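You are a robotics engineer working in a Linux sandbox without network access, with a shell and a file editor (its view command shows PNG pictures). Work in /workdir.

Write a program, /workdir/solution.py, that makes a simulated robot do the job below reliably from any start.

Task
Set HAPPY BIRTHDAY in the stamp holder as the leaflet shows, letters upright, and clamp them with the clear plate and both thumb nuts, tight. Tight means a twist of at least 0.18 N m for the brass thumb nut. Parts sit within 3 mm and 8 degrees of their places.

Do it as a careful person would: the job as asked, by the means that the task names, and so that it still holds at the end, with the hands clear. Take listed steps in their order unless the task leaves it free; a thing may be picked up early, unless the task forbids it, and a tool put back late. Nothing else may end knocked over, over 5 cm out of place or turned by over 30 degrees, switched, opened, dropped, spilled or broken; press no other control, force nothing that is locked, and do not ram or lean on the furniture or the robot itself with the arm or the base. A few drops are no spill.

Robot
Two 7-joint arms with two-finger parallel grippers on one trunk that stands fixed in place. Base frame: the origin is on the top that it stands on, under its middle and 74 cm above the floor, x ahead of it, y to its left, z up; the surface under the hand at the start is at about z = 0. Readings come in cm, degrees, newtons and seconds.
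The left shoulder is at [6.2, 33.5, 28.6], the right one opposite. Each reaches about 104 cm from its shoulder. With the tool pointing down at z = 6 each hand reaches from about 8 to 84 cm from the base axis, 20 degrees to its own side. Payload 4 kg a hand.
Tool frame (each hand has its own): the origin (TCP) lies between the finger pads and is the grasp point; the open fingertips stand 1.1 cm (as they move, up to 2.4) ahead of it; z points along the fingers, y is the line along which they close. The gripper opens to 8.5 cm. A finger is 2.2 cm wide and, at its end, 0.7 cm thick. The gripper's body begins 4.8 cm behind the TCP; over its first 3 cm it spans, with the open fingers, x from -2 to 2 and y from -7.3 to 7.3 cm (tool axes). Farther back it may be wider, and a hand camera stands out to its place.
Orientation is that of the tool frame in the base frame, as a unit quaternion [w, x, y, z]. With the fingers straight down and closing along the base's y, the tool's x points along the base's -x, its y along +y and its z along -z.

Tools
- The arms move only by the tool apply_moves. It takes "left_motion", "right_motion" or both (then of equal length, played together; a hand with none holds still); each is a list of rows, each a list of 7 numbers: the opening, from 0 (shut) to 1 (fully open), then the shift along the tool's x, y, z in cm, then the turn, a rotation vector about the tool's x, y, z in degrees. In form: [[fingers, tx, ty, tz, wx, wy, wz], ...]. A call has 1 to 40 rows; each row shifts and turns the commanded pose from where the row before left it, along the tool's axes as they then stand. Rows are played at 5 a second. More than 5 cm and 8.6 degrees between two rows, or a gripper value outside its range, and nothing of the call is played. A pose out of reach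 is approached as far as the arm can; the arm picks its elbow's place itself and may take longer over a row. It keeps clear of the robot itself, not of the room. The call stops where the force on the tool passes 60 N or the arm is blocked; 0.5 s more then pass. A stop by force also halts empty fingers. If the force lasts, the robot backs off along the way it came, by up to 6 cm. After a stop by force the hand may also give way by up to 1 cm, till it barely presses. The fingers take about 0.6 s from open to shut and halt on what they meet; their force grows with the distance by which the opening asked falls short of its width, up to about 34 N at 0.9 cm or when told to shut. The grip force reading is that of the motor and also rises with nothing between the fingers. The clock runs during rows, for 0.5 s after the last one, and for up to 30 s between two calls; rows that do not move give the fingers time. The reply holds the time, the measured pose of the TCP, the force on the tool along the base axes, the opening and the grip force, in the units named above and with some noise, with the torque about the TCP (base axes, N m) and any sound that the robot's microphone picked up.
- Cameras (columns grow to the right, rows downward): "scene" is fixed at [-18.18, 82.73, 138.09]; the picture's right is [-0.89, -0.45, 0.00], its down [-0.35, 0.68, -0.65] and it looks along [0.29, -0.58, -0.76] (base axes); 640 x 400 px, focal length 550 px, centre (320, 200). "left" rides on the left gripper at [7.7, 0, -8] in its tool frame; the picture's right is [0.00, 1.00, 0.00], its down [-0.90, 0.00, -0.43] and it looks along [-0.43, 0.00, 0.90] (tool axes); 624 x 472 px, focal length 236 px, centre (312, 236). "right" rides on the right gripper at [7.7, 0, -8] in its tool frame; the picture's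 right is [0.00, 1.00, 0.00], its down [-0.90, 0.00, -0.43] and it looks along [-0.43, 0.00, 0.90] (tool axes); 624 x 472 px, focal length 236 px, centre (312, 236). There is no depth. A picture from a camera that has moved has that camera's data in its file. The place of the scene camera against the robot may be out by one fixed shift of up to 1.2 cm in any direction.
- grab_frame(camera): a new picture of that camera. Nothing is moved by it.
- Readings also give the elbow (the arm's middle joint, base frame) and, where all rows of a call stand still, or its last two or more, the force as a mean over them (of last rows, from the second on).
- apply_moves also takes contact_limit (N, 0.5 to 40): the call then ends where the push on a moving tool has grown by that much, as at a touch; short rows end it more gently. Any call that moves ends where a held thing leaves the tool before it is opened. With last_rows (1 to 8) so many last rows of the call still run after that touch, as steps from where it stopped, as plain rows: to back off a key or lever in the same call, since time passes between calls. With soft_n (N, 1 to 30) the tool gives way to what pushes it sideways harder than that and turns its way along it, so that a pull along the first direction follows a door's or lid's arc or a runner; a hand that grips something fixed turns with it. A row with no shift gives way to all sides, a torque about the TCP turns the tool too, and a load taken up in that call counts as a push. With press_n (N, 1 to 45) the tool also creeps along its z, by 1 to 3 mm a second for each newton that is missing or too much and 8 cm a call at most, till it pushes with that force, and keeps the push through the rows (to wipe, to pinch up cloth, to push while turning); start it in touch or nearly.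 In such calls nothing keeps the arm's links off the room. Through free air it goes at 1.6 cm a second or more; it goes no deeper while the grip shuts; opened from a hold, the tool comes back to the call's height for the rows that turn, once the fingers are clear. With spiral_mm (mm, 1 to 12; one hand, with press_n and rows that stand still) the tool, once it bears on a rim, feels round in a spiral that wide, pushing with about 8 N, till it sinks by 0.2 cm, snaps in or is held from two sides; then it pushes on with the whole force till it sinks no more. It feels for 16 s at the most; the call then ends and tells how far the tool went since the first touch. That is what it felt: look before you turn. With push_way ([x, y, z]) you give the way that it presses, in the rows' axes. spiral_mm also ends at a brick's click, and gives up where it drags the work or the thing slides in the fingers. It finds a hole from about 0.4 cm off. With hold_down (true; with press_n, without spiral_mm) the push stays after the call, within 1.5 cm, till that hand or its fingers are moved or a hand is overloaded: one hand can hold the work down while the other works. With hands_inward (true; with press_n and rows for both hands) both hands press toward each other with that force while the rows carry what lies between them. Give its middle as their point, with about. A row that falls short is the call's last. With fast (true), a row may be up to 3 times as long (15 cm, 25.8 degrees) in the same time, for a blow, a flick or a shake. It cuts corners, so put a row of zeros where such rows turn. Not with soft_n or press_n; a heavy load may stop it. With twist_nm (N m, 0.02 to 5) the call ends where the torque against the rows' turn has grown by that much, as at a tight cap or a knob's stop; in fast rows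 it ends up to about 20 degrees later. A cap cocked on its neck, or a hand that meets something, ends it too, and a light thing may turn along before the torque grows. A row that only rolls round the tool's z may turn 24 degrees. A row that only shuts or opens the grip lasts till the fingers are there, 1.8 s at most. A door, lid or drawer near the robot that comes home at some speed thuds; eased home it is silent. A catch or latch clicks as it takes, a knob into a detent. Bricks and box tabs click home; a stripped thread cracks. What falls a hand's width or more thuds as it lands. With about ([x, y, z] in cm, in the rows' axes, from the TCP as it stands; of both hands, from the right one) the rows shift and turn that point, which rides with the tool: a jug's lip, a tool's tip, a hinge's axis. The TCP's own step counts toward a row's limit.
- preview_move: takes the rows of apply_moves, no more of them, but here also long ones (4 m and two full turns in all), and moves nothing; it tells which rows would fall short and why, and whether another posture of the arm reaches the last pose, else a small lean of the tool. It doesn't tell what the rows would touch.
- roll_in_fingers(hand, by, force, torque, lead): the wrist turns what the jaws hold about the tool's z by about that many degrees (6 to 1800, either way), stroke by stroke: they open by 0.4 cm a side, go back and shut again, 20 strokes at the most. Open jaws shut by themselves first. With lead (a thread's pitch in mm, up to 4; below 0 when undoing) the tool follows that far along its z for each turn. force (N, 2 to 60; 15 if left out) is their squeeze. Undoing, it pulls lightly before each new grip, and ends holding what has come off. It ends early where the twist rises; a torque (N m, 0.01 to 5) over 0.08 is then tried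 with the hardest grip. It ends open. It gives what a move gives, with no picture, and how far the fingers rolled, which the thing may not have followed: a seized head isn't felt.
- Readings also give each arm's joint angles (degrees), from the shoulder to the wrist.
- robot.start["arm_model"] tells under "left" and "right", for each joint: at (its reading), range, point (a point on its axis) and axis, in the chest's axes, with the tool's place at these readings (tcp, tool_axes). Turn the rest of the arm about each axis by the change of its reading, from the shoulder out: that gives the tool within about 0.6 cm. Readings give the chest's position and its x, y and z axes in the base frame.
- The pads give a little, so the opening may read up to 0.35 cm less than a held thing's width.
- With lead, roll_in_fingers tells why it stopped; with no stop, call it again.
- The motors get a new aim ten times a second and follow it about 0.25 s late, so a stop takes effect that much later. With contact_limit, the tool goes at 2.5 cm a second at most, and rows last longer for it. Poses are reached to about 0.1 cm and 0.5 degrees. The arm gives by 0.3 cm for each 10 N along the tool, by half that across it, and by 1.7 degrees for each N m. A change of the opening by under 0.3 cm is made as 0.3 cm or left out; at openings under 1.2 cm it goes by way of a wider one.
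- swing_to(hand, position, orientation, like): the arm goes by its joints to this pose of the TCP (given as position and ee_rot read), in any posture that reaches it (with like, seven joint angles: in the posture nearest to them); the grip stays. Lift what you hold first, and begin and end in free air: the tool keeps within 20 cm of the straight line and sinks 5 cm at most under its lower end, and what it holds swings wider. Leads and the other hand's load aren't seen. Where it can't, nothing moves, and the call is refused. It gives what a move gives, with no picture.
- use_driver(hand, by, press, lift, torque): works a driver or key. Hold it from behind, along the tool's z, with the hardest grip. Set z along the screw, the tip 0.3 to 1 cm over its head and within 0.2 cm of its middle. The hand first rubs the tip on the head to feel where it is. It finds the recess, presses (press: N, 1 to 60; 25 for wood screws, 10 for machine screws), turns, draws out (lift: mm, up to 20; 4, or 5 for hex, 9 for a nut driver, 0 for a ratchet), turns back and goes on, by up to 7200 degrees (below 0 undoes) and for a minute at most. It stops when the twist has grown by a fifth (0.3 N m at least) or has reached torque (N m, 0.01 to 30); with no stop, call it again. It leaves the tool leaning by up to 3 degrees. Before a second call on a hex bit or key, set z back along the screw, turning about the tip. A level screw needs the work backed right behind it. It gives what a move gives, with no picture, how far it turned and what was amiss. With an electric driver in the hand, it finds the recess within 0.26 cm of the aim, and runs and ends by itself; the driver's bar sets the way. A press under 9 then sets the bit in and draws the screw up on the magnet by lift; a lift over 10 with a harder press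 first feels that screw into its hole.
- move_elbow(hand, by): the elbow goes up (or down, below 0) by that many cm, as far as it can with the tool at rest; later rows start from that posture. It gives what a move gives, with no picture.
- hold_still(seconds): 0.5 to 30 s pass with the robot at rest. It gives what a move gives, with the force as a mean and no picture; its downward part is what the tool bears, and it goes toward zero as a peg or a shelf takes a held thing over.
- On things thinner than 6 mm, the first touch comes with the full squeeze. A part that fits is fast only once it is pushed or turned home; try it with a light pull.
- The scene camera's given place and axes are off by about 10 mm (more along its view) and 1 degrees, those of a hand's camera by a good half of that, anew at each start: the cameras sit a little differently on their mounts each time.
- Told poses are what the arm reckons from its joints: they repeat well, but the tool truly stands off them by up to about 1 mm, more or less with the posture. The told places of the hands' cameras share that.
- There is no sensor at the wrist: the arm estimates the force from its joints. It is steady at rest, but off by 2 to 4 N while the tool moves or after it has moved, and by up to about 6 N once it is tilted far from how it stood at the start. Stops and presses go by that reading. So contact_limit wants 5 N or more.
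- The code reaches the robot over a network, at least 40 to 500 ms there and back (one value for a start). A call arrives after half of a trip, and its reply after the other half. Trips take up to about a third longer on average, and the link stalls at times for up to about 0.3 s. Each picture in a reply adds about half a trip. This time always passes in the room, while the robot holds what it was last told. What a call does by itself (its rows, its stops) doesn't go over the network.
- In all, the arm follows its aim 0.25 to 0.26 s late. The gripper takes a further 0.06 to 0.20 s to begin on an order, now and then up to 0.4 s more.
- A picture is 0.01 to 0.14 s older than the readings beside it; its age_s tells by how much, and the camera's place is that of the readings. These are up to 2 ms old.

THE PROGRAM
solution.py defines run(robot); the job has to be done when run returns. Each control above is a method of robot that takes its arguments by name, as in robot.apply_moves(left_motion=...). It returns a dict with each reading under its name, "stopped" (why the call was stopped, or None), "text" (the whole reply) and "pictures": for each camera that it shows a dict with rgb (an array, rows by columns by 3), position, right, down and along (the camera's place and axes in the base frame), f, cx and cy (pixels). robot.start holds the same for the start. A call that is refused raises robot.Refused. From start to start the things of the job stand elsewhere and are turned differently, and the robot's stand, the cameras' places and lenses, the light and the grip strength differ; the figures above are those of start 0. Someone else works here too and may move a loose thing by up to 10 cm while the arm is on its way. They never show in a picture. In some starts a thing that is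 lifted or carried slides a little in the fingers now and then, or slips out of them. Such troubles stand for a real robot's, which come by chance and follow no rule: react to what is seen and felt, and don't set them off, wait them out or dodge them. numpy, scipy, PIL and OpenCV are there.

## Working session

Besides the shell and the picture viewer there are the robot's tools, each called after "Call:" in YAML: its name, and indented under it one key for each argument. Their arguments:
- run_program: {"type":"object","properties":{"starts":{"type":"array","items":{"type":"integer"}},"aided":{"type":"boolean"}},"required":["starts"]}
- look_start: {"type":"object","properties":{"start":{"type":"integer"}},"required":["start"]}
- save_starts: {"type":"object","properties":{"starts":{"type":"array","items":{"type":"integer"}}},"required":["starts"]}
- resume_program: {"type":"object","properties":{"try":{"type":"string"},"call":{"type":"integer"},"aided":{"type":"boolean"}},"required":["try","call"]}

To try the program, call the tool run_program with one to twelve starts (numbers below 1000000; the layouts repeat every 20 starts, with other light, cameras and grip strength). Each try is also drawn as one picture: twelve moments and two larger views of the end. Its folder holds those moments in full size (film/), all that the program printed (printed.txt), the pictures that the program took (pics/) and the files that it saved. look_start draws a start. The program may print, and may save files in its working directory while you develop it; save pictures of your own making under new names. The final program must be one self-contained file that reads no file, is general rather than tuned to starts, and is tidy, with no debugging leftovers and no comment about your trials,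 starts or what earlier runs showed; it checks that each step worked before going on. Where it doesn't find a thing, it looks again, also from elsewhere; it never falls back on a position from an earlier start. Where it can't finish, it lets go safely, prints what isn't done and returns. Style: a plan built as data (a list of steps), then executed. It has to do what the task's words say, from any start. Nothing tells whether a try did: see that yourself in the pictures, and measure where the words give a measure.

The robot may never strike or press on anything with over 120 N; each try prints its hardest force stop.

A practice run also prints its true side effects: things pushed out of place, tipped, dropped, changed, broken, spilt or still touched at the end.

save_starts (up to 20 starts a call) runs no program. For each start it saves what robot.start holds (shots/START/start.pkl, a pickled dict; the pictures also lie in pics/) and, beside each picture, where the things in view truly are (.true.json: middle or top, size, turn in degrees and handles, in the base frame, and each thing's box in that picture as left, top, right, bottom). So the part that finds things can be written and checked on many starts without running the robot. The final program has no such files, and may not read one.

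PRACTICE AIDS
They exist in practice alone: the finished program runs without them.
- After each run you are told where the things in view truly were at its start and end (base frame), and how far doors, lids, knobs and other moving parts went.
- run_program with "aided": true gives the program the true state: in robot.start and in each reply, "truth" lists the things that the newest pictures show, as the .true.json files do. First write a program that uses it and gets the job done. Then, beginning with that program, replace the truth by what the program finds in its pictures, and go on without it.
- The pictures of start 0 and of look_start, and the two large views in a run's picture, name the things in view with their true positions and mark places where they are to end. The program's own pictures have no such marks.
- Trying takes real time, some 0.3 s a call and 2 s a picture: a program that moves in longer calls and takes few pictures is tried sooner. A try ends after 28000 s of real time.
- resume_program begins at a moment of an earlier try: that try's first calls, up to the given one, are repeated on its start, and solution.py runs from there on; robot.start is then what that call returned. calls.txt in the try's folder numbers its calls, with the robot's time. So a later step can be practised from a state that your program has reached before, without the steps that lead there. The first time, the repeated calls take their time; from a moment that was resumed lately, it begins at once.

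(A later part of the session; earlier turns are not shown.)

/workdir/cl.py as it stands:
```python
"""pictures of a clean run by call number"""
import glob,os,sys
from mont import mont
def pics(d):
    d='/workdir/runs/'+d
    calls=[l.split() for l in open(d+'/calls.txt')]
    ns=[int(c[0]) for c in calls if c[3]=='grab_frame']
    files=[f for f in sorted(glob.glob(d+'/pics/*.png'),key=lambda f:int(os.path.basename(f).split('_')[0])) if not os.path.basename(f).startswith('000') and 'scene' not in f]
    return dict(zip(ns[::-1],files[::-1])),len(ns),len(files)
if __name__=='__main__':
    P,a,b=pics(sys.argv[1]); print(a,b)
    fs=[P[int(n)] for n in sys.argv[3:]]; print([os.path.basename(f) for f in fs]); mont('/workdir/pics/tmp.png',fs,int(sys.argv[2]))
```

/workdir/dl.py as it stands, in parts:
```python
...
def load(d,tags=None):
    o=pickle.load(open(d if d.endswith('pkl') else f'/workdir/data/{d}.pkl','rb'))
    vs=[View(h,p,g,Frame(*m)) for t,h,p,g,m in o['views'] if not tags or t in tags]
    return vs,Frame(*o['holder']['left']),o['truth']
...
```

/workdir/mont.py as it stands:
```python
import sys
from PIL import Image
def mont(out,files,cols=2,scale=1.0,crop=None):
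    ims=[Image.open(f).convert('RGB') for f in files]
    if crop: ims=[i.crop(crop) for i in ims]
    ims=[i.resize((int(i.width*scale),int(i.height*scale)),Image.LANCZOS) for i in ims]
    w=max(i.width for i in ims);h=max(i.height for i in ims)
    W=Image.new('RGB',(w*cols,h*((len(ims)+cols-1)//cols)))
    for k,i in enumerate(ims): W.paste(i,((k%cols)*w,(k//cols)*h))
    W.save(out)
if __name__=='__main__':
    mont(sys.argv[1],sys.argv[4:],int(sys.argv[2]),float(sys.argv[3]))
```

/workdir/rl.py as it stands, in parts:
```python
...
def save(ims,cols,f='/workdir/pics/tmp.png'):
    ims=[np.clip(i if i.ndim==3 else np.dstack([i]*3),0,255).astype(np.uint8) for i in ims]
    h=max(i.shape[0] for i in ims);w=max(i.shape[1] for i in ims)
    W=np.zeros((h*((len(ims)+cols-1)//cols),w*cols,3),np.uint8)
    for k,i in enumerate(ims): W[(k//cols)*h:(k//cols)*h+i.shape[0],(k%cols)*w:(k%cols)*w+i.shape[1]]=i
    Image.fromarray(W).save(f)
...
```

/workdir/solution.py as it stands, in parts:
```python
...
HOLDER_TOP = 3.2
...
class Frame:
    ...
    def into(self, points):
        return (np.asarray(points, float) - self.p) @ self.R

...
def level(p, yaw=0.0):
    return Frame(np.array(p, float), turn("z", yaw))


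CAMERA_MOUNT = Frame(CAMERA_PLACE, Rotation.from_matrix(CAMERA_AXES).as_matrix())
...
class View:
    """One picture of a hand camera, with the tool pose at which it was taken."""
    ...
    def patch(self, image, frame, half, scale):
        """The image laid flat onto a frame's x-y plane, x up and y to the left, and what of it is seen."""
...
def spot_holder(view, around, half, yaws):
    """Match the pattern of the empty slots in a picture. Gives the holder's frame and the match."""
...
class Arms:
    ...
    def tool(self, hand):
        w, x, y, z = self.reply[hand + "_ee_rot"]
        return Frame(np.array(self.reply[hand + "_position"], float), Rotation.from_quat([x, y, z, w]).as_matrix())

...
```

Call:
run_program:
  starts: [7035,7036,7037,7038,7039,7040,7041,7042,7043,7044,7045,7046]

```text
start 7035: the program ran to its end; ended at 907 s after 454 calls; force stops 0; side effects: none; picture: runs/035_start7035/film.png
truly, at the start (base frame, cm): letter h peg middle [37.0, 12.2, 3.5], turned -155.0 degrees; letter a peg middle [36.6, -42.3, 3.5], turned 78.0 degrees; letter p peg middle [27.6, -20.9, 3.5], turned 150.0 degrees; letter p peg middle [42.2, -40.0, 3.5], turned -87.0 degrees; letter y peg middle [38.6, 15.8, 3.5], turned -169.0 degrees; letter b peg middle [44.1, -13.0, 3.5], turned 87.0 degrees; letter i peg middle [43.7, 27.0, 3.5], turned -64.0 degrees; letter r peg middle [37.4, -21.7, 3.5], turned 125.0 degrees; letter t peg middle [27.5, 14.6, 3.7], turned -90.0 degrees; letter h peg middle [38.8, -38.5, 3.5], turned -66.0 degrees; letter d peg middle [28.2, 32.3, 3.5], turned 173.0 degrees; letter a peg middle [31.8, 11.5, 3.5], turned 92.0 degrees; letter y peg middle [37.5, -25.9, 3.5], turned 67.0 degrees; clamp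 plate middle [38.5, -7.0, 4.0], turned -90.0 degrees; brass thumb nut middle [45.5, -6.2, 2.4], turned -66.0 degrees; brass thumb nut middle [44.1, -26.1, 2.4], turned -126.0 degrees
truly, at the end (base frame, cm): letter h peg middle [29.1, -3.0, 3.6], turned -91.0 degrees; letter a peg middle [29.0, -5.1, 3.6], turned -91.0 degrees; letter p peg middle [28.9, -9.1, 3.6], turned -91.0 degrees; letter p peg middle [29.0, -7.1, 3.6], turned -91.0 degrees; letter y peg middle [25.0, -14.0, 3.6], turned -91.0 degrees; letter b peg middle [25.3, 0.1, 3.6], turned -91.0 degrees; letter i peg middle [25.2, -1.9, 3.6], turned -91.0 degrees; letter r peg middle [25.2, -3.9, 3.6], turned -91.0 degrees; letter t peg middle [25.2, -5.9, 3.6], turned -91.0 degrees; letter h peg middle [25.1, -7.9, 3.6], turned -91.0 degrees; letter d peg middle [25.1, -10.0, 3.6], turned -91.0 degrees; letter a peg middle [25.0, -12.0, 3.6], turned -91.0 degrees; letter y peg middle [28.9, -11.1, 3.6], turned -91.0 degrees; clamp plate middle [27.0, -7.1, 7.2], turned -91.0 degrees; brass thumb nut middle [27.2, 2.8, 6.9], turned -158.0 degrees; brass thumb nut middle [26.8, -16.8, 6.9], turned -147.0 degrees
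run the right nut down onto the plate: the nut is no longer where it was seen
run the right nut down onto the plate: the nut or its neighbours have been moved
HAPPY BIRTHDAY is set and clamped.

start 7036: the program ran to its end; ended at 1072 s after 493 calls; force stops 0; side effects: none; picture: runs/035_start7036/film.png
truly, at the start (base frame, cm): letter h peg middle [51.1, -1.1, 3.5], turned -165.0 degrees; letter a peg middle [48.6, -22.5, 3.5], turned 17.0 degrees; letter p peg middle [49.1, 12.2, 3.5], turned 97.0 degrees; letter p peg middle [52.7, -21.3, 3.5], turned 76.0 degrees; letter y peg middle [35.8, 36.2, 3.5], turned 35.0 degrees; letter b peg middle [32.5, -18.6, 3.7], turned -90.0 degrees; letter i peg middle [42.4, 26.0, 3.5], turned 5.0 degrees; letter r peg middle [43.6, -14.1, 3.5], turned -5.0 degrees; letter t peg middle [38.2, -2.8, 3.5], turned 22.0 degrees; letter h peg middle [32.2, -34.5, 3.5], turned -180.0 degrees; letter d peg middle [40.6, 37.4, 3.5], turned -16.0 degrees; letter a peg middle [35.1, 24.6, 3.5], turned 126.0 degrees; letter y peg middle [51.5, -6.6, 3.5], turned 160.0 degrees; clamp plate middle [43.5, 3.0, 4.0], turned -90.0 degrees; brass thumb nut middle [49.3, 19.3, 2.4], turned 89.0 degrees; brass thumb nut middle [49.2, -14.0, 2.4], turned 81.0 degrees
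truly, at the end (base frame, cm): letter h peg middle [34.1, 7.0, 3.6], turned -91.0 degrees; letter a peg middle [30.0, -2.0, 3.6], turned -91.0 degrees; letter p peg middle [33.9, 0.9, 3.6], turned -91.0 degrees; letter p peg middle [34.0, 2.9, 3.6], turned -91.0 degrees; letter y peg middle [33.8, -1.1, 3.6], turned -91.0 degrees; letter b peg middle [30.2, 10.1, 3.6], turned -91.0 degrees; letter i peg middle [30.2, 8.1, 3.6], turned -91.0 degrees; letter r peg middle [30.1, 6.1, 3.6], turned -91.0 degrees; letter t peg middle [30.2, 4.1, 3.6], turned -91.0 degrees; letter h peg middle [30.1, 2.0, 3.6], turned -91.0 degrees; letter d peg middle [30.0, 0.0, 3.6], turned -91.0 degrees; letter a peg middle [34.0, 5.0, 3.6], turned -91.0 degrees; letter y peg middle [29.9, -4.0, 3.6], turned -91.0 degrees; clamp plate middle [32.0, 2.9, 7.2], turned -92.0 degrees; brass thumb nut middle [32.2, 12.8, 6.9], turned 18.0 degrees; brass thumb nut middle [31.8, -6.8, 6.9], turned 47.0 degrees
set letter 7, I: the I is no longer where it was seen
run the right nut down onto the plate: the right hand did not get where it was sent: stopped in row 4 (right hand): the held thing left the tool; the commanded pose is now the measured one
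HAPPY BIRTHDAY is set and clamped.

start 7037: the program ran to its end; ended at 901 s after 449 calls; force stops 0; side effects: none; picture: runs/035_start7037/film.png
truly, at the start (base frame, cm): letter h peg middle [43.0, 13.1, 3.5], turned 29.0 degrees; letter a peg middle [37.8, -45.1, 3.5], turned 53.0 degrees; letter p peg middle [38.2, -6.4, 3.5], turned 111.0 degrees; letter p peg middle [52.7, -35.9, 3.5], turned -46.0 degrees; letter y peg middle [30.9, 31.0, 3.5], turned -176.0 degrees; letter b peg middle [49.1, -14.9, 3.5], turned 139.0 degrees; letter i peg middle [34.2, 28.2, 3.5], turned 169.0 degrees; letter r peg middle [48.7, -19.9, 3.5], turned 81.0 degrees; letter t peg middle [50.7, -5.1, 3.5], turned 168.0 degrees; letter h peg middle [47.5, -39.6, 3.5], turned -86.0 degrees; letter d peg middle [47.7, 21.9, 3.5], turned 73.0 degrees; letter a peg middle [51.6, 14.2, 3.5], turned -90.0 degrees; letter y peg middle [44.8, -26.3, 3.5], turned -4.0 degrees; clamp plate middle [43.5, -7.0, 4.0], turned -90.0 degrees; brass thumb nut middle [45.7, 8.2, 2.4], turned 93.0 degrees; brass thumb nut middle [50.0, 0.7, 2.4], turned -113.0 degrees
truly, at the end (base frame, cm): letter p peg middle [33.9, -6.9, 3.6], turned -91.0 degrees; letter p peg middle [33.9, -8.9, 3.6], turned -91.0 degrees; letter b peg middle [30.2, 0.1, 3.6], turned -91.0 degrees; letter i peg middle [30.2, -1.9, 3.6], turned 89.0 degrees; letter r peg middle [30.2, -3.9, 3.6], turned -91.0 degrees; letter h peg middle [33.9, -2.9, 3.6], turned -91.0 degrees; letter a peg middle [33.9, -5.0, 3.6], turned -91.0 degrees; letter y peg middle [33.9, -11.0, 3.6], turned -91.0 degrees; clamp plate middle [32.0, -6.9, 7.2], turned -91.0 degrees; brass thumb nut middle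 [31.8, -16.8, 7.0], turned 150.0 degrees; brass thumb nut middle [32.2, 2.8, 6.9], turned 99.0 degrees; letter n peg middle [32.5, -37.8, 3.7], turned -90.0 degrees; letter k peg middle [39.5, -28.6, 3.7], turned -90.0 degrees; letter e peg middle [32.5, 19.2, 3.7], turned -90.0 degrees; letter stamp leaflet middle [66.6, -3.0, 13.3], turned -90.0 degrees; address label middle [42.3, 69.0, 7.5], turned -90.0 degrees
HAPPY BIRTHDAY is set and clamped.

start 7038: the program ran to its end; ended at 981 s after 434 calls; force stops 0; side effects: none; picture: runs/035_start7038/film.png
truly, at the start (base frame, cm): letter h peg middle [33.1, 10.5, 3.5], turned 28.0 degrees; letter a peg middle [25.9, -32.5, 3.5], turned 106.0 degrees; letter p peg middle [30.0, 19.0, 3.5], turned -177.0 degrees; letter p peg middle [39.6, -22.2, 3.5], turned -175.0 degrees; letter y peg middle [41.4, 31.8, 3.5], turned -11.0 degrees; letter b peg middle [45.7, -7.3, 3.5], turned 137.0 degrees; letter i peg middle [31.5, 33.2, 3.5], turned -26.0 degrees; letter r peg middle [32.9, -2.2, 3.5], turned -157.0 degrees; letter t peg middle [33.2, 7.3, 3.5], turned 110.0 degrees; letter h peg middle [39.4, -30.3, 3.5], turned 15.0 degrees; letter d peg middle [30.9, 27.1, 3.5], turned -169.0 degrees; letter a peg middle [43.9, 16.2, 3.5], turned 101.0 degrees; letter y peg middle [40.9, -18.0, 3.5], turned 11.0 degrees; clamp plate middle [38.5, 3.0, 4.0], turned -90.0 degrees; brass thumb nut middle [46.5, 10.6, 2.4], turned -87.0 degrees; brass thumb nut middle [46.3, -17.1, 2.4], turned 158.0 degrees
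truly, at the end (base frame, cm): letter h peg middle [28.9, 7.1, 3.6], turned -90.0 degrees; letter a peg middle [25.0, -2.0, 3.6], turned -90.0 degrees; letter p peg middle [28.9, 1.0, 3.6], turned -90.0 degrees; letter p peg middle [28.9, 3.1, 3.6], turned -90.0 degrees; letter y peg middle [28.9, -1.0, 3.6], turned -90.0 degrees; letter b peg middle [25.0, 10.1, 3.6], turned -90.0 degrees; letter i peg middle [25.0, 8.1, 3.6], turned -90.0 degrees; letter r peg middle [25.0, 6.1, 3.6], turned -90.0 degrees; letter t peg middle [25.0, 4.0, 3.6], turned -90.0 degrees; letter h peg middle [25.0, 2.0, 3.6], turned -90.0 degrees; letter d peg middle [25.0, 0.0, 3.6], turned -90.0 degrees; letter a peg middle [28.9, 5.1, 3.6], turned -90.0 degrees; letter y peg middle [25.0, -4.0, 3.6], turned -90.0 degrees; clamp plate middle [26.9, 3.0, 7.2], turned -90.0 degrees; brass thumb nut middle [27.0, 12.9, 6.9], turned -160.0 degrees; brass thumb nut middle [27.0, -6.7, 6.9], turned 165.0 degrees
HAPPY BIRTHDAY is set and clamped.

start 7039: the program ran to its end; ended at 942 s after 468 calls; force stops 0; side effects: none; picture: runs/035_start7039/film.png
truly, at the start (base frame, cm): letter h peg middle [51.2, -3.9, 3.5], turned -38.0 degrees; letter a peg middle [36.0, -45.1, 3.5], turned 57.0 degrees; letter p peg middle [43.0, 2.2, 3.5], turned -124.0 degrees; letter p peg middle [44.7, -50.3, 3.5], turned -100.0 degrees; letter y peg middle [44.9, 12.9, 3.5], turned -5.0 degrees; letter b peg middle [38.9, -25.6, 3.5], turned -47.0 degrees; letter i peg middle [49.0, 21.6, 3.5], turned 57.0 degrees; letter r peg middle [50.4, 3.5, 3.5], turned 28.0 degrees; letter t peg middle [50.5, -9.2, 3.5], turned 57.0 degrees; letter h peg middle [31.3, -46.3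, 3.5], turned 129.0 degrees; letter d peg middle [38.2, 23.3, 3.5], turned -41.0 degrees; letter a peg middle [51.5, 7.0, 3.5], turned -58.0 degrees; letter y peg middle [47.6, -27.4, 3.5], turned -172.0 degrees; clamp plate middle [43.5, -12.0, 4.0], turned -90.0 degrees; brass thumb nut middle [46.5, 7.0, 2.4], turned -90.0 degrees; brass thumb nut middle [45.7, -33.8, 2.4], turned 96.0 degrees
truly, at the end (base frame, cm): letter h peg middle [34.0, -8.1, 3.6], turned -91.0 degrees; letter a peg middle [34.0, -10.0, 3.6], turned -91.0 degrees; letter p peg middle [34.0, -12.0, 3.6], turned -91.0 degrees; letter p peg middle [33.9, -14.1, 3.6], turned -92.0 degrees; letter b peg middle [30.3, -4.9, 3.6], turned -91.0 degrees; letter i peg middle [30.3, -6.9, 3.6], turned -91.0 degrees; letter r peg middle [30.2, -8.9, 3.6], turned -91.0 degrees; letter t peg middle [30.1, -11.0, 3.6], turned -91.0 degrees; letter h peg middle [30.1, -12.9, 3.6], turned -91.0 degrees; letter d peg middle [30.0, -14.9, 3.6], turned -92.0 degrees; letter a peg middle [30.0, -17.0, 3.6], turned -91.0 degrees; letter y peg middle [29.9, -19.0, 3.6], turned -92.0 degrees; clamp plate middle [32.0, -12.1, 7.2], turned -92.0 degrees; brass thumb nut middle [32.2, -2.2, 6.9], turned -165.0 degrees; brass thumb nut middle [31.8, -21.8, 6.9], turned 92.0 degrees; letter n peg middle [32.5, -42.8, 3.7], turned -90.0 degrees
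HAPPY BIRTHDAY is set and clamped.

start 7040: the program ran to its end; ended at 1046 s after 512 calls; force stops 0; side effects: none; picture: runs/035_start7040/film.png
truly, at the start (base frame, cm): letter h peg middle [43.3, 11.2, 3.5], turned 52.0 degrees; letter a peg middle [48.4, -28.8, 3.5], turned 177.0 degrees; letter p peg middle [42.1, 7.0, 3.5], turned -93.0 degrees; letter p peg middle [41.3, -38.2, 3.5], turned 57.0 degrees; letter y peg middle [37.4, 21.4, 3.5], turned -169.0 degrees; letter b peg middle [37.7, -23.5, 3.5], turned -60.0 degrees; letter i peg middle [51.0, 11.1, 1.3], turned -1.0 degrees; letter r peg middle [46.1, -22.4, 3.5], turned 33.0 degrees; letter t peg middle [37.7, 7.1, 3.5], turned -100.0 degrees; letter h peg middle [39.8, -41.6, 3.5], turned 153.0 degrees; letter d peg middle [31.1, 25.5, 3.5], turned 164.0 degrees; letter a peg middle [33.1, -6.7, 3.5], turned -52.0 degrees; letter y peg middle [30.7, -27.4, 3.5], turned -50.0 degrees; clamp plate middle [38.5, -7.0, 4.0], turned -90.0 degrees; brass thumb nut middle [46.8, -5.3, 2.4], turned -175.0 degrees; brass thumb nut middle [46.7, -12.4, 2.4], turned -154.0 degrees
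truly, at the end (base frame, cm): letter h peg middle [29.0, -2.9, 3.6], turned -90.0 degrees; letter a peg middle [25.1, -12.0, 3.6], turned -90.0 degrees; letter p peg middle [29.0, -6.9, 3.6], turned -90.0 degrees; letter p peg middle [29.0, -9.0, 3.6], turned -90.0 degrees; letter y peg middle [29.0, -11.0, 3.6], turned -90.0 degrees; letter b peg middle [25.1, 0.1, 3.6], turned -90.0 degrees; letter i peg middle [25.1, -1.9, 3.6], turned 90.0 degrees; letter r peg middle [25.1, -3.9, 3.6], turned -90.0 degrees; letter t peg middle [25.1, -6.0, 3.6], turned -90.0 degrees; letter h peg middle [25.1, -7.9, 3.6], turned -90.0 degrees; letter d peg middle [25.1, -10.0, 3.6], turned -90.0 degrees; letter a peg middle [29.0, -5.0, 3.6], turned -90.0 degrees; letter y peg middle [25.1, -14.0, 3.6], turned -90.0 degrees; clamp plate middle [27.0, -7.0, 7.2], turned -90.0 degrees; brass thumb nut middle [27.1, 2.9, 6.9], turned 107.0 degrees; brass thumb nut middle [27.0, -16.7, 6.9], turned -160.0 degrees
run the right nut down onto the plate: the nut sticks high over the plate
HAPPY BIRTHDAY is set and clamped.

start 7041: the program ran to its end; ended at 1308 s after 602 calls; force stops 0; side effects: none; picture: runs/035_start7041/film.png
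truly, at the start (base frame, cm): letter h peg middle [36.1, 14.2, 3.5], turned -75.0 degrees; letter a peg middle [45.8, -23.5, 2.5], turned 2.0 degrees; letter p peg middle [31.8, 6.9, 3.5], turned 161.0 degrees; letter p peg middle [26.9, -52.7, 0.8], turned 137.0 degrees; letter y peg middle [23.0, 28.7, 3.5], turned -149.0 degrees; letter b peg middle [33.6, -26.7, 3.5], turned -155.0 degrees; letter i peg middle [41.0, 21.7, 3.5], turned -174.0 degrees; letter r peg middle [40.3, -10.3, 3.5], turned 45.0 degrees; letter t peg middle [24.2, 6.4, 3.5], turned 162.0 degrees; letter h peg middle [26.5, -42.6, 3.5], turned -166.0 degrees; letter d peg middle [34.5, 19.0, 3.5], turned -131.0 degrees; letter a peg middle [41.6, -2.9, 3.5], turned -57.0 degrees; letter y peg middle [37.8, -25.6, 3.5], turned -159.0 degrees; clamp plate middle [33.5, -7.0, 4.0], turned -90.0 degrees; brass thumb nut middle [41.6, 14.7, 2.4], turned 108.0 degrees; brass thumb nut middle [41.6, -17.3, 2.4], turned -64.0 degrees
truly, at the end (base frame, cm): letter h peg middle [24.0, -2.9, 3.6], turned -91.0 degrees; letter a peg middle [20.0, -12.0, 3.6], turned -91.0 degrees; letter p peg middle [23.9, -6.9, 3.6], turned -91.0 degrees; letter p peg middle [23.9, -9.0, 3.6], turned -91.0 degrees; letter y peg middle [20.0, -14.0, 3.6], turned -91.0 degrees; letter b peg middle [20.2, 0.1, 3.6], turned -91.0 degrees; letter i peg middle [20.1, -1.9, 3.6], turned 89.0 degrees; letter r peg middle [20.1, -3.9, 3.6], turned -91.0 degrees; letter t peg middle [20.1, -5.9, 3.6], turned -91.0 degrees; letter h peg middle [20.0, -8.0, 3.6], turned -91.0 degrees; letter d peg middle [20.1, -10.0, 3.6], turned -91.0 degrees; letter a peg middle [24.0, -5.0, 3.6], turned -91.0 degrees; letter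 y peg middle [23.9, -11.0, 3.6], turned -91.0 degrees; clamp plate middle [21.9, -7.0, 7.2], turned -90.0 degrees; brass thumb nut middle [22.1, 2.9, 6.9], turned 25.0 degrees; brass thumb nut middle [21.9, -16.7, 6.9], turned -89.0 degrees
set letter 4, P: the fingers did not close on the fallen peg
set letter 7, I: the I is no longer where it was seen
HAPPY BIRTHDAY is set and clamped.

start 7042: the program ran to its end; ended at 945 s after 474 calls; force stops 0; side effects: none; picture: runs/035_start7042/film.png
truly, at the start (base frame, cm): letter h peg middle [38.2, 20.1, 3.5], turned 157.0 degrees; letter a peg middle [40.8, -23.7, 3.5], turned 170.0 degrees; letter p peg middle [27.5, 20.0, 3.7], turned -90.0 degrees; letter p peg middle [30.4, -35.9, 3.5], turned -72.0 degrees; letter y peg middle [30.3, 38.6, 3.5], turned 10.0 degrees; letter b peg middle [29.8, -15.4, 3.5], turned 94.0 degrees; letter i peg middle [47.4, 28.7, 3.5], turned 163.0 degrees; letter r peg middle [45.2, -14.3, 3.5], turned -21.0 degrees; letter t peg middle [32.9, -0.4, 3.5], turned -70.0 degrees; letter h peg middle [46.6, -25.9, 3.5], turned 42.0 degrees; letter d peg middle [42.5, 26.2, 3.5], turned -115.0 degrees; letter a peg middle [31.3, 19.9, 3.5], turned -144.0 degrees; letter y peg middle [32.8, -4.0, 3.5], turned 69.0 degrees; clamp plate middle [38.5, 3.0, 4.0], turned -90.0 degrees; brass thumb nut middle [45.3, 15.4, 2.4], turned -151.0 degrees; brass thumb nut middle [44.5, -7.4, 2.4], turned 162.0 degrees
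truly, at the end (base frame, cm): letter h peg middle [29.0, 6.9, 3.6], turned -91.0 degrees; letter a peg middle [29.0, 4.9, 3.6], turned -91.0 degrees; letter p peg middle [29.0, 3.0, 3.6], turned -91.0 degrees; letter p peg middle [28.9, 0.9, 3.6], turned -91.0 degrees; letter y peg middle [28.8, -1.1, 3.6], turned -91.0 degrees; letter b peg middle [25.3, 10.1, 3.6], turned -91.0 degrees; letter i peg middle [25.2, 8.1, 3.6], turned 89.0 degrees; letter r peg middle [25.2, 6.1, 3.6], turned -91.0 degrees; letter t peg middle [25.1, 4.1, 3.6], turned -91.0 degrees; letter h peg middle [25.0, 2.1, 3.6], turned -91.0 degrees; letter d peg middle [25.0, 0.1, 3.6], turned -91.0 degrees; letter a peg middle [25.0, -2.0, 3.6], turned -91.0 degrees; letter y peg middle [24.9, -4.0, 3.6], turned -91.0 degrees; clamp plate middle [27.0, 2.9, 7.2], turned -91.0 degrees; brass thumb nut middle [26.8, -6.8, 6.9], turned -173.0 degrees; brass thumb nut middle [27.2, 12.8, 6.9], turned 79.0 degrees
run the left nut down onto the plate: the nut is no longer where it was seen
run the left nut down onto the plate: the nut or its neighbours have been moved
HAPPY BIRTHDAY is set and clamped.

start 7043: the program ran to its end; ended at 976 s after 504 calls; force stops 0; side effects: none; picture: runs/035_start7043/film.png
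truly, at the start (base frame, cm): letter h peg middle [31.6, 21.3, 3.5], turned -99.0 degrees; letter a peg middle [35.4, -27.7, 3.5], turned -155.0 degrees; letter p peg middle [38.7, 17.6, 3.5], turned 127.0 degrees; letter p peg middle [36.5, -22.0, 3.5], turned -14.0 degrees; letter y peg middle [24.9, 30.4, 3.5], turned 84.0 degrees; letter b peg middle [28.0, 8.6, 3.5], turned -89.0 degrees; letter i peg middle [43.1, 25.1, 3.5], turned -115.0 degrees; letter r peg middle [35.9, -6.8, 3.5], turned -37.0 degrees; letter t peg middle [39.5, 22.5, 3.5], turned -99.0 degrees; letter h peg middle [25.9, -28.5, 3.5], turned -164.0 degrees; letter d peg middle [43.0, 16.4, 3.5], turned -75.0 degrees; letter a peg middle [40.4, 8.3, 3.5], turned 34.0 degrees; letter y peg middle [26.3, -5.6, 3.5], turned 33.0 degrees; clamp plate middle [33.5, 8.0, 4.0], turned -90.0 degrees; brass thumb nut middle [26.4, 23.0, 2.4], turned -117.0 degrees; brass thumb nut middle [39.7, 4.1, 2.4], turned 4.0 degrees
truly, at the end (base frame, cm): letter h peg middle [24.0, 12.0, 3.6], turned -91.0 degrees; letter a peg middle [19.9, 3.0, 3.6], turned -91.0 degrees; letter p peg middle [24.0, 7.9, 3.6], turned -91.0 degrees; letter y peg middle [19.9, 1.0, 3.6], turned -91.0 degrees; letter b peg middle [20.2, 15.1, 3.6], turned -91.0 degrees; letter i peg middle [20.2, 13.1, 3.6], turned -91.0 degrees; letter r peg middle [20.2, 11.1, 3.6], turned -91.0 degrees; letter t peg middle [20.1, 9.1, 3.6], turned -91.0 degrees; letter h peg middle [20.1, 7.0, 3.6], turned -91.0 degrees; letter d peg middle [20.0, 5.0, 3.6], turned -91.0 degrees; letter a peg middle [24.0, 9.9, 3.6], turned -91.0 degrees; letter y peg middle [23.9, 3.9, 3.6], turned -91.0 degrees; clamp plate middle [22.0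, 7.9, 7.2], turned -91.0 degrees; brass thumb nut middle [21.8, -1.8, 6.9], turned -123.0 degrees; brass thumb nut middle [22.2, 17.8, 6.9], turned -74.0 degrees; letter n peg middle [22.5, -22.8, 3.7], turned -90.0 degrees
HAPPY BIRTHDAY is set and clamped.

start 7044: the program ran to its end; ended at 1047 s after 463 calls; force stops 0; side effects: none; picture: runs/035_start7044/film.png
truly, at the start (base frame, cm): letter h peg middle [25.7, 16.8, 3.5], turned 95.0 degrees; letter a peg middle [42.6, -25.9, 3.5], turned 94.0 degrees; letter p peg middle [27.6, 11.8, 3.5], turned -68.0 degrees; letter p peg middle [34.1, -26.9, 3.5], turned -136.0 degrees; letter y peg middle [22.0, 32.8, 3.5], turned 54.0 degrees; letter b peg middle [28.5, -16.1, 3.5], turned 89.0 degrees; letter i peg middle [32.9, 37.0, 3.5], turned 171.0 degrees; letter r peg middle [32.0, -19.8, 3.5], turned 178.0 degrees; letter t peg middle [38.0, 11.7, 3.5], turned -44.0 degrees; letter h peg middle [38.3, -37.0, 3.5], turned -161.0 degrees; letter d peg middle [25.4, 30.3, 3.5], turned -70.0 degrees; letter a peg middle [28.3, 5.3, 3.5], turned 105.0 degrees; letter y peg middle [39.0, -13.3, 3.5], turned 36.0 degrees; clamp plate middle [33.5, -2.0, 4.0], turned -90.0 degrees; brass thumb nut middle [33.5, 16.0, 2.4], turned 75.0 degrees; brass thumb nut middle [40.4, -8.1, 2.4], turned -97.0 degrees
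truly, at the end (base frame, cm): letter h peg middle [20.1, -3.1, 3.6], turned -90.0 degrees; letter a peg middle [24.0, -0.1, 3.6], turned -90.0 degrees; letter p peg middle [24.0, -2.1, 3.6], turned -90.0 degrees; letter p peg middle [23.9, -4.1, 3.6], turned -90.0 degrees; letter y peg middle [20.1, -9.1, 3.6], turned -90.0 degrees; letter b peg middle [20.1, 5.0, 3.6], turned -90.0 degrees; letter i peg middle [20.1, 3.0, 3.6], turned 90.0 degrees; letter r peg middle [20.1, 1.0, 3.6], turned -90.0 degrees; letter t peg middle [20.1, -1.0, 3.6], turned -90.0 degrees; letter h peg middle [23.9, 1.9, 3.6], turned -90.0 degrees; letter d peg middle [20.1, -5.1, 3.6], turned -90.0 degrees; letter a peg middle [20.2, -7.1, 3.6], turned -90.0 degrees; letter y peg middle [23.9, -6.1, 3.6], turned -90.0 degrees; clamp plate middle [22.0, -2.1, 7.2], turned -90.0 degrees; brass thumb nut middle [22.0, -11.8, 7.0], turned 127.0 degrees; brass thumb nut middle [22.1, 7.7, 6.9], turned 133.0 degrees
run the right nut down onto the plate: the nut is no longer where it was seen
HAPPY BIRTHDAY is set and clamped.

start 7045: the program ran to its end; ended at 943 s after 457 calls; force stops 0; side effects: none; picture: runs/035_start7045/film.png
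truly, at the start (base frame, cm): letter h peg middle [41.1, 27.7, 3.5], turned -149.0 degrees; letter a peg middle [49.9, -16.6, 2.0], turned -179.0 degrees; letter p peg middle [43.8, 10.1, 3.5], turned -127.0 degrees; letter p peg middle [26.3, -27.8, 3.5], turned -121.0 degrees; letter y peg middle [37.6, 40.7, 3.5], turned 158.0 degrees; letter b peg middle [46.2, -1.1, 3.5], turned -128.0 degrees; letter i peg middle [40.9, 38.8, 3.5], turned -33.0 degrees; letter r peg middle [33.7, -5.5, 3.5], turned -54.0 degrees; letter t peg middle [26.1, 21.7, 3.5], turned 7.0 degrees; letter h peg middle [40.8, -16.1, 3.5], turned 25.0 degrees; letter d peg middle [43.7, 33.6, 3.5], turned -151.0 degrees; letter a peg middle [44.4, 13.6, 3.5], turned 156.0 degrees; letter y peg middle [27.5, -9.0, 3.7], turned -90.0 degrees; clamp plate middle [38.5, 8.0, 4.0], turned -90.0 degrees; brass thumb nut middle [46.9, 24.6, 2.4], turned -167.0 degrees; brass thumb nut middle [46.8, -12.4, 2.4], turned -154.0 degrees
truly, at the end (base frame, cm): letter h peg middle [25.1, 7.1, 3.6], turned -91.0 degrees; letter a peg middle [25.0, 3.0, 3.6], turned -91.0 degrees; letter p peg middle [28.9, 8.0, 3.6], turned -91.0 degrees; letter p peg middle [28.9, 5.9, 3.6], turned -91.0 degrees; letter y peg middle [25.0, 1.0, 3.6], turned -91.0 degrees; letter b peg middle [25.2, 15.1, 3.6], turned -91.0 degrees; letter i peg middle [25.2, 13.1, 3.6], turned -91.0 degrees; letter r peg middle [25.1, 11.1, 3.6], turned -91.0 degrees; letter t peg middle [25.1, 9.1, 3.6], turned -91.0 degrees; letter h peg middle [29.0, 12.0, 3.6], turned -91.0 degrees; letter d peg middle [25.0, 5.1, 3.6], turned -91.0 degrees; letter a peg middle [29.0, 10.0, 3.6], turned -91.0 degrees; letter y peg middle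 [28.8, 3.9, 3.6], turned -91.0 degrees; clamp plate middle [27.0, 8.0, 7.2], turned -91.0 degrees; brass thumb nut middle [27.2, 17.8, 6.9], turned 60.0 degrees; brass thumb nut middle [26.8, -1.8, 7.0], turned -112.0 degrees
HAPPY BIRTHDAY is set and clamped.

start 7046: the program ran to its end; ended at 1054 s after 528 calls; force stops 0; side effects: none; picture: runs/035_start7046/film.png
truly, at the start (base frame, cm): letter h peg middle [33.1, 0.6, 3.5], turned -44.0 degrees; letter a peg middle [47.3, -22.5, 3.5], turned 16.0 degrees; letter p peg middle [45.2, 14.6, 3.5], turned 29.0 degrees; letter p peg middle [29.5, -33.0, 3.5], turned -30.0 degrees; letter y peg middle [31.5, 34.4, 2.3], turned -169.0 degrees; letter b peg middle [27.5, -18.6, 3.7], turned -90.0 degrees; letter i peg middle [25.6, 36.5, 3.5], turned 87.0 degrees; letter r peg middle [32.9, 8.8, 3.5], turned -94.0 degrees; letter t peg middle [44.8, 1.8, 3.5], turned 120.0 degrees; letter h peg middle [48.5, -10.5, 3.5], turned 57.0 degrees; letter d peg middle [37.6, 33.4, 3.5], turned -19.0 degrees; letter a peg middle [46.2, 23.9, 3.5], turned 163.0 degrees; letter y peg middle [43.6, -8.0, 3.5], turned -16.0 degrees; clamp plate middle [38.5, 3.0, 4.0], turned -90.0 degrees; brass thumb nut middle [43.5, 18.5, 2.4], turned 94.0 degrees; brass thumb nut middle [38.6, -17.2, 2.4], turned -179.0 degrees
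truly, at the end (base frame, cm): letter h peg middle [29.0, 6.9, 3.6], turned -90.0 degrees; letter a peg middle [25.0, -2.1, 3.6], turned -91.0 degrees; letter p peg middle [29.0, 2.9, 3.6], turned -91.0 degrees; letter p peg middle [28.9, 0.9, 3.6], turned -91.0 degrees; letter y peg middle [25.0, -3.9, 3.6], turned -91.0 degrees; letter b peg middle [25.1, 10.0, 3.6], turned -91.0 degrees; letter i peg middle [25.2, 8.1, 3.6], turned -91.0 degrees; letter r peg middle [25.1, 6.1, 3.6], turned -91.0 degrees; letter t peg middle [25.1, 3.9, 3.6], turned -90.0 degrees; letter h peg middle [25.0, 1.9, 3.6], turned -91.0 degrees; letter d peg middle [25.0, 0.0, 3.6], turned -91.0 degrees; letter a peg middle [29.0, 4.9, 3.6], turned -91.0 degrees; letter y peg middle [28.9, -1.1, 3.6], turned -91.0 degrees; clamp plate middle [26.9, 2.9, 7.2], turned -91.0 degrees; brass thumb nut middle [27.1, 12.8, 6.9], turned -10.0 degrees; brass thumb nut middle [26.9, -6.8, 6.9], turned 168.0 degrees
HAPPY BIRTHDAY is set and clamped.
```

```bash
cd /workdir
cat > t_end.py <<'E'
from rl import *
import cl
ims=[]
for d in sorted(glob.glob('runs/035_*')):
    d=os.path.basename(d); P,_,_=cl.pics(d); ns=sorted(P)
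    def V(n,gap,mount=CAMERA_MOUNT):
        f=P[n]; j=json.load(open(f[:-3]+'json')); j['rgb']=np.array(Image.open(f).convert('RGB')); return View(f.split('_')[-1][:-4],j,gap,mount)
    H,_=spot_holder(V(ns[0],8.5),(28,0,HOLDER_TOP),(14,20),np.arange(-40,41,4.0))
    pick=[]
    for n in ns[20:]:
        j=json.load(open(P[n][:-3]+'json')); j['rgb']=np.zeros((4,4,3),np.uint8); q=H.into(View('x',j,8.5).tool.p)
        if abs(q[0])<1.0 and abs(abs(q[1])-1.5)<1.0 and abs(q[2]-8)<0.25: pick.append(n)
    row=[]
    for n in pick[-2:]:
        v=V(n,8.5); row.append(np.dstack([v.patch(v.rgb[...,c].copy(),H@level((0,0,2.45)),(4.2,9.5),16)[0] for c in range(3)]))
    im=np.hstack(row); im=np.clip(im*220/np.percentile(im,98),0,255).copy(); cv2.putText(im,d[-4:],(2,16),0,0.55,(255,255,0),2); ims.append(im); print(d,pick[-2:])
save(ims,2)
E
OMP_NUM_THREADS=1 python3 t_end.py; md5sum solution.py solution_v5.txt runs/035_start7046/solution.py; grep -nE "open\(|truth|pickle|print\(" solution.py
```

```text
035_start7035 [231, 234]
035_start7036 [263, 266]
035_start7037 [232, 235]
035_start7038 [233, 236]
035_start7039 [234, 237]
035_start7040 [301, 304]
035_start7041 [395, 398]
035_start7042 [257, 260]
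035_start7043 [84, 241]
1597c0f6c49fed1b47c51f1d80197016  solution.py
1597c0f6c49fed1b47c51f1d80197016  solution_v5.txt
1597c0f6c49fed1b47c51f1d80197016  runs/035_start7046/solution.py
2183:        print(f"{title}: {trouble}")
2204:            print("Not done:", "; ".join(later.title for later in PLAN[number:]))
2206:    print("HAPPY BIRTHDAY is set and clamped.")
Traceback (most recent call last):
  File "/workdir/t_end.py", line 16, in <module>
    im=np.hstack(row); im=np.clip(im*220/np.percentile(im,98),0,255).copy(); cv2.putText(im,d[-4:],(2,16),0,0.55,(255,255,0),2); ims.append(im); print(d,pick[-2:])
    return _nx.concatenate(arrs, 1, dtype=dtype, casting=casting)
           ~~~~~~~~~~~~~~~^^^^^^^^^^^^^^^^^^^^^^^^^^^^^^^^^^^^^^^
ValueError: need at least one array to concatenate
```

View /workdir/pics/tmp.png

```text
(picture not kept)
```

View /workdir/runs/035_start7037/film.png

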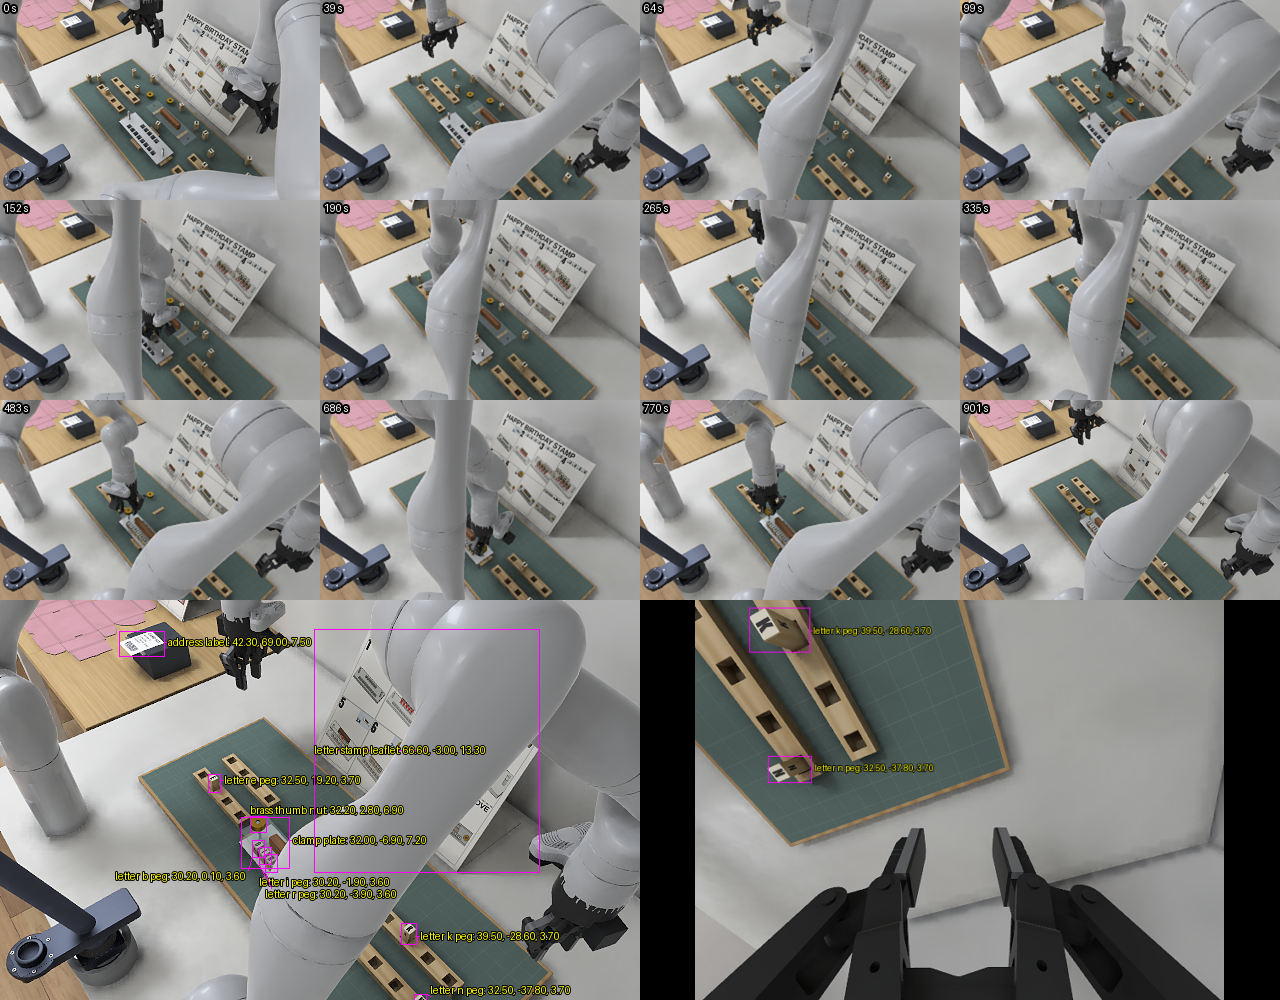

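```bash
cd /workdir && cat > t_end.py <<'E'
from rl import *
import cl
ims=[]
for d,ns in (('035_start7037',(232,235)),('035_start7039',(234,237)),('035_start7043',(241,244))):
    P,_,_=cl.pics(d); A=sorted(P)
    if ns[1] not in P: ns=(A[A.index(ns[0])-1],ns[0])
    for n in (*ns,A[-1]):
        im=np.array(Image.open(P[n]).convert('RGB'))[40:420,110:510].astype(np.float32); im=np.clip(im*230/np.percentile(im,99),0,255).copy()
        cv2.putText(im,'%s call %d'%(d[-4:],n),(2,16),0,0.55,(255,255,0),2); ims.append(im)
save(ims,3,'/workdir/pics/end.png')
E
OMP_NUM_THREADS=1 python3 t_end.py
```

```text
(no output)
```

View /workdir/pics/end.png

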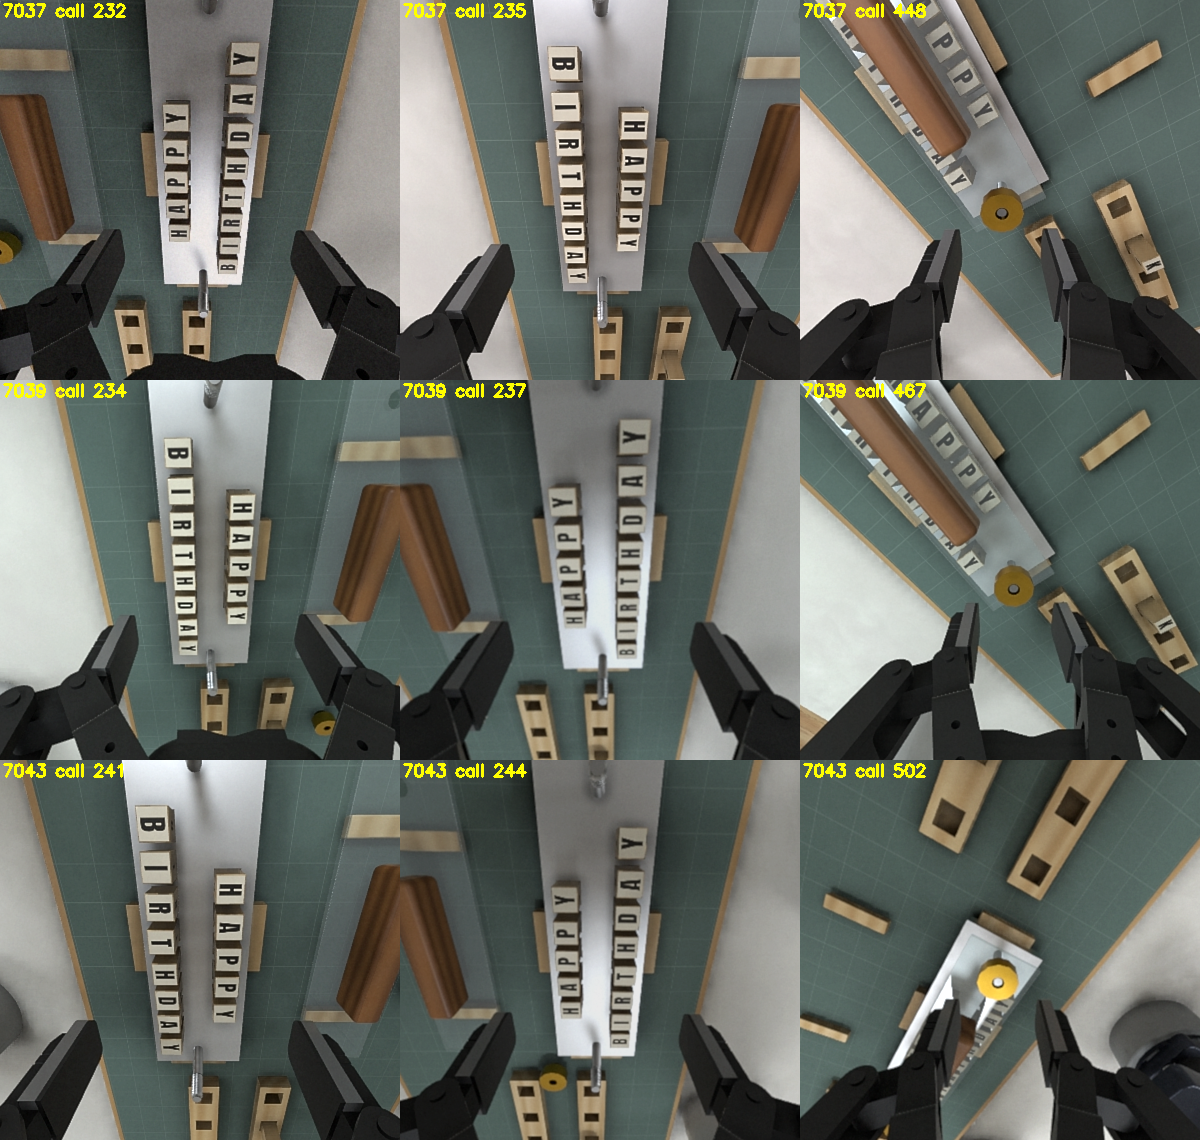

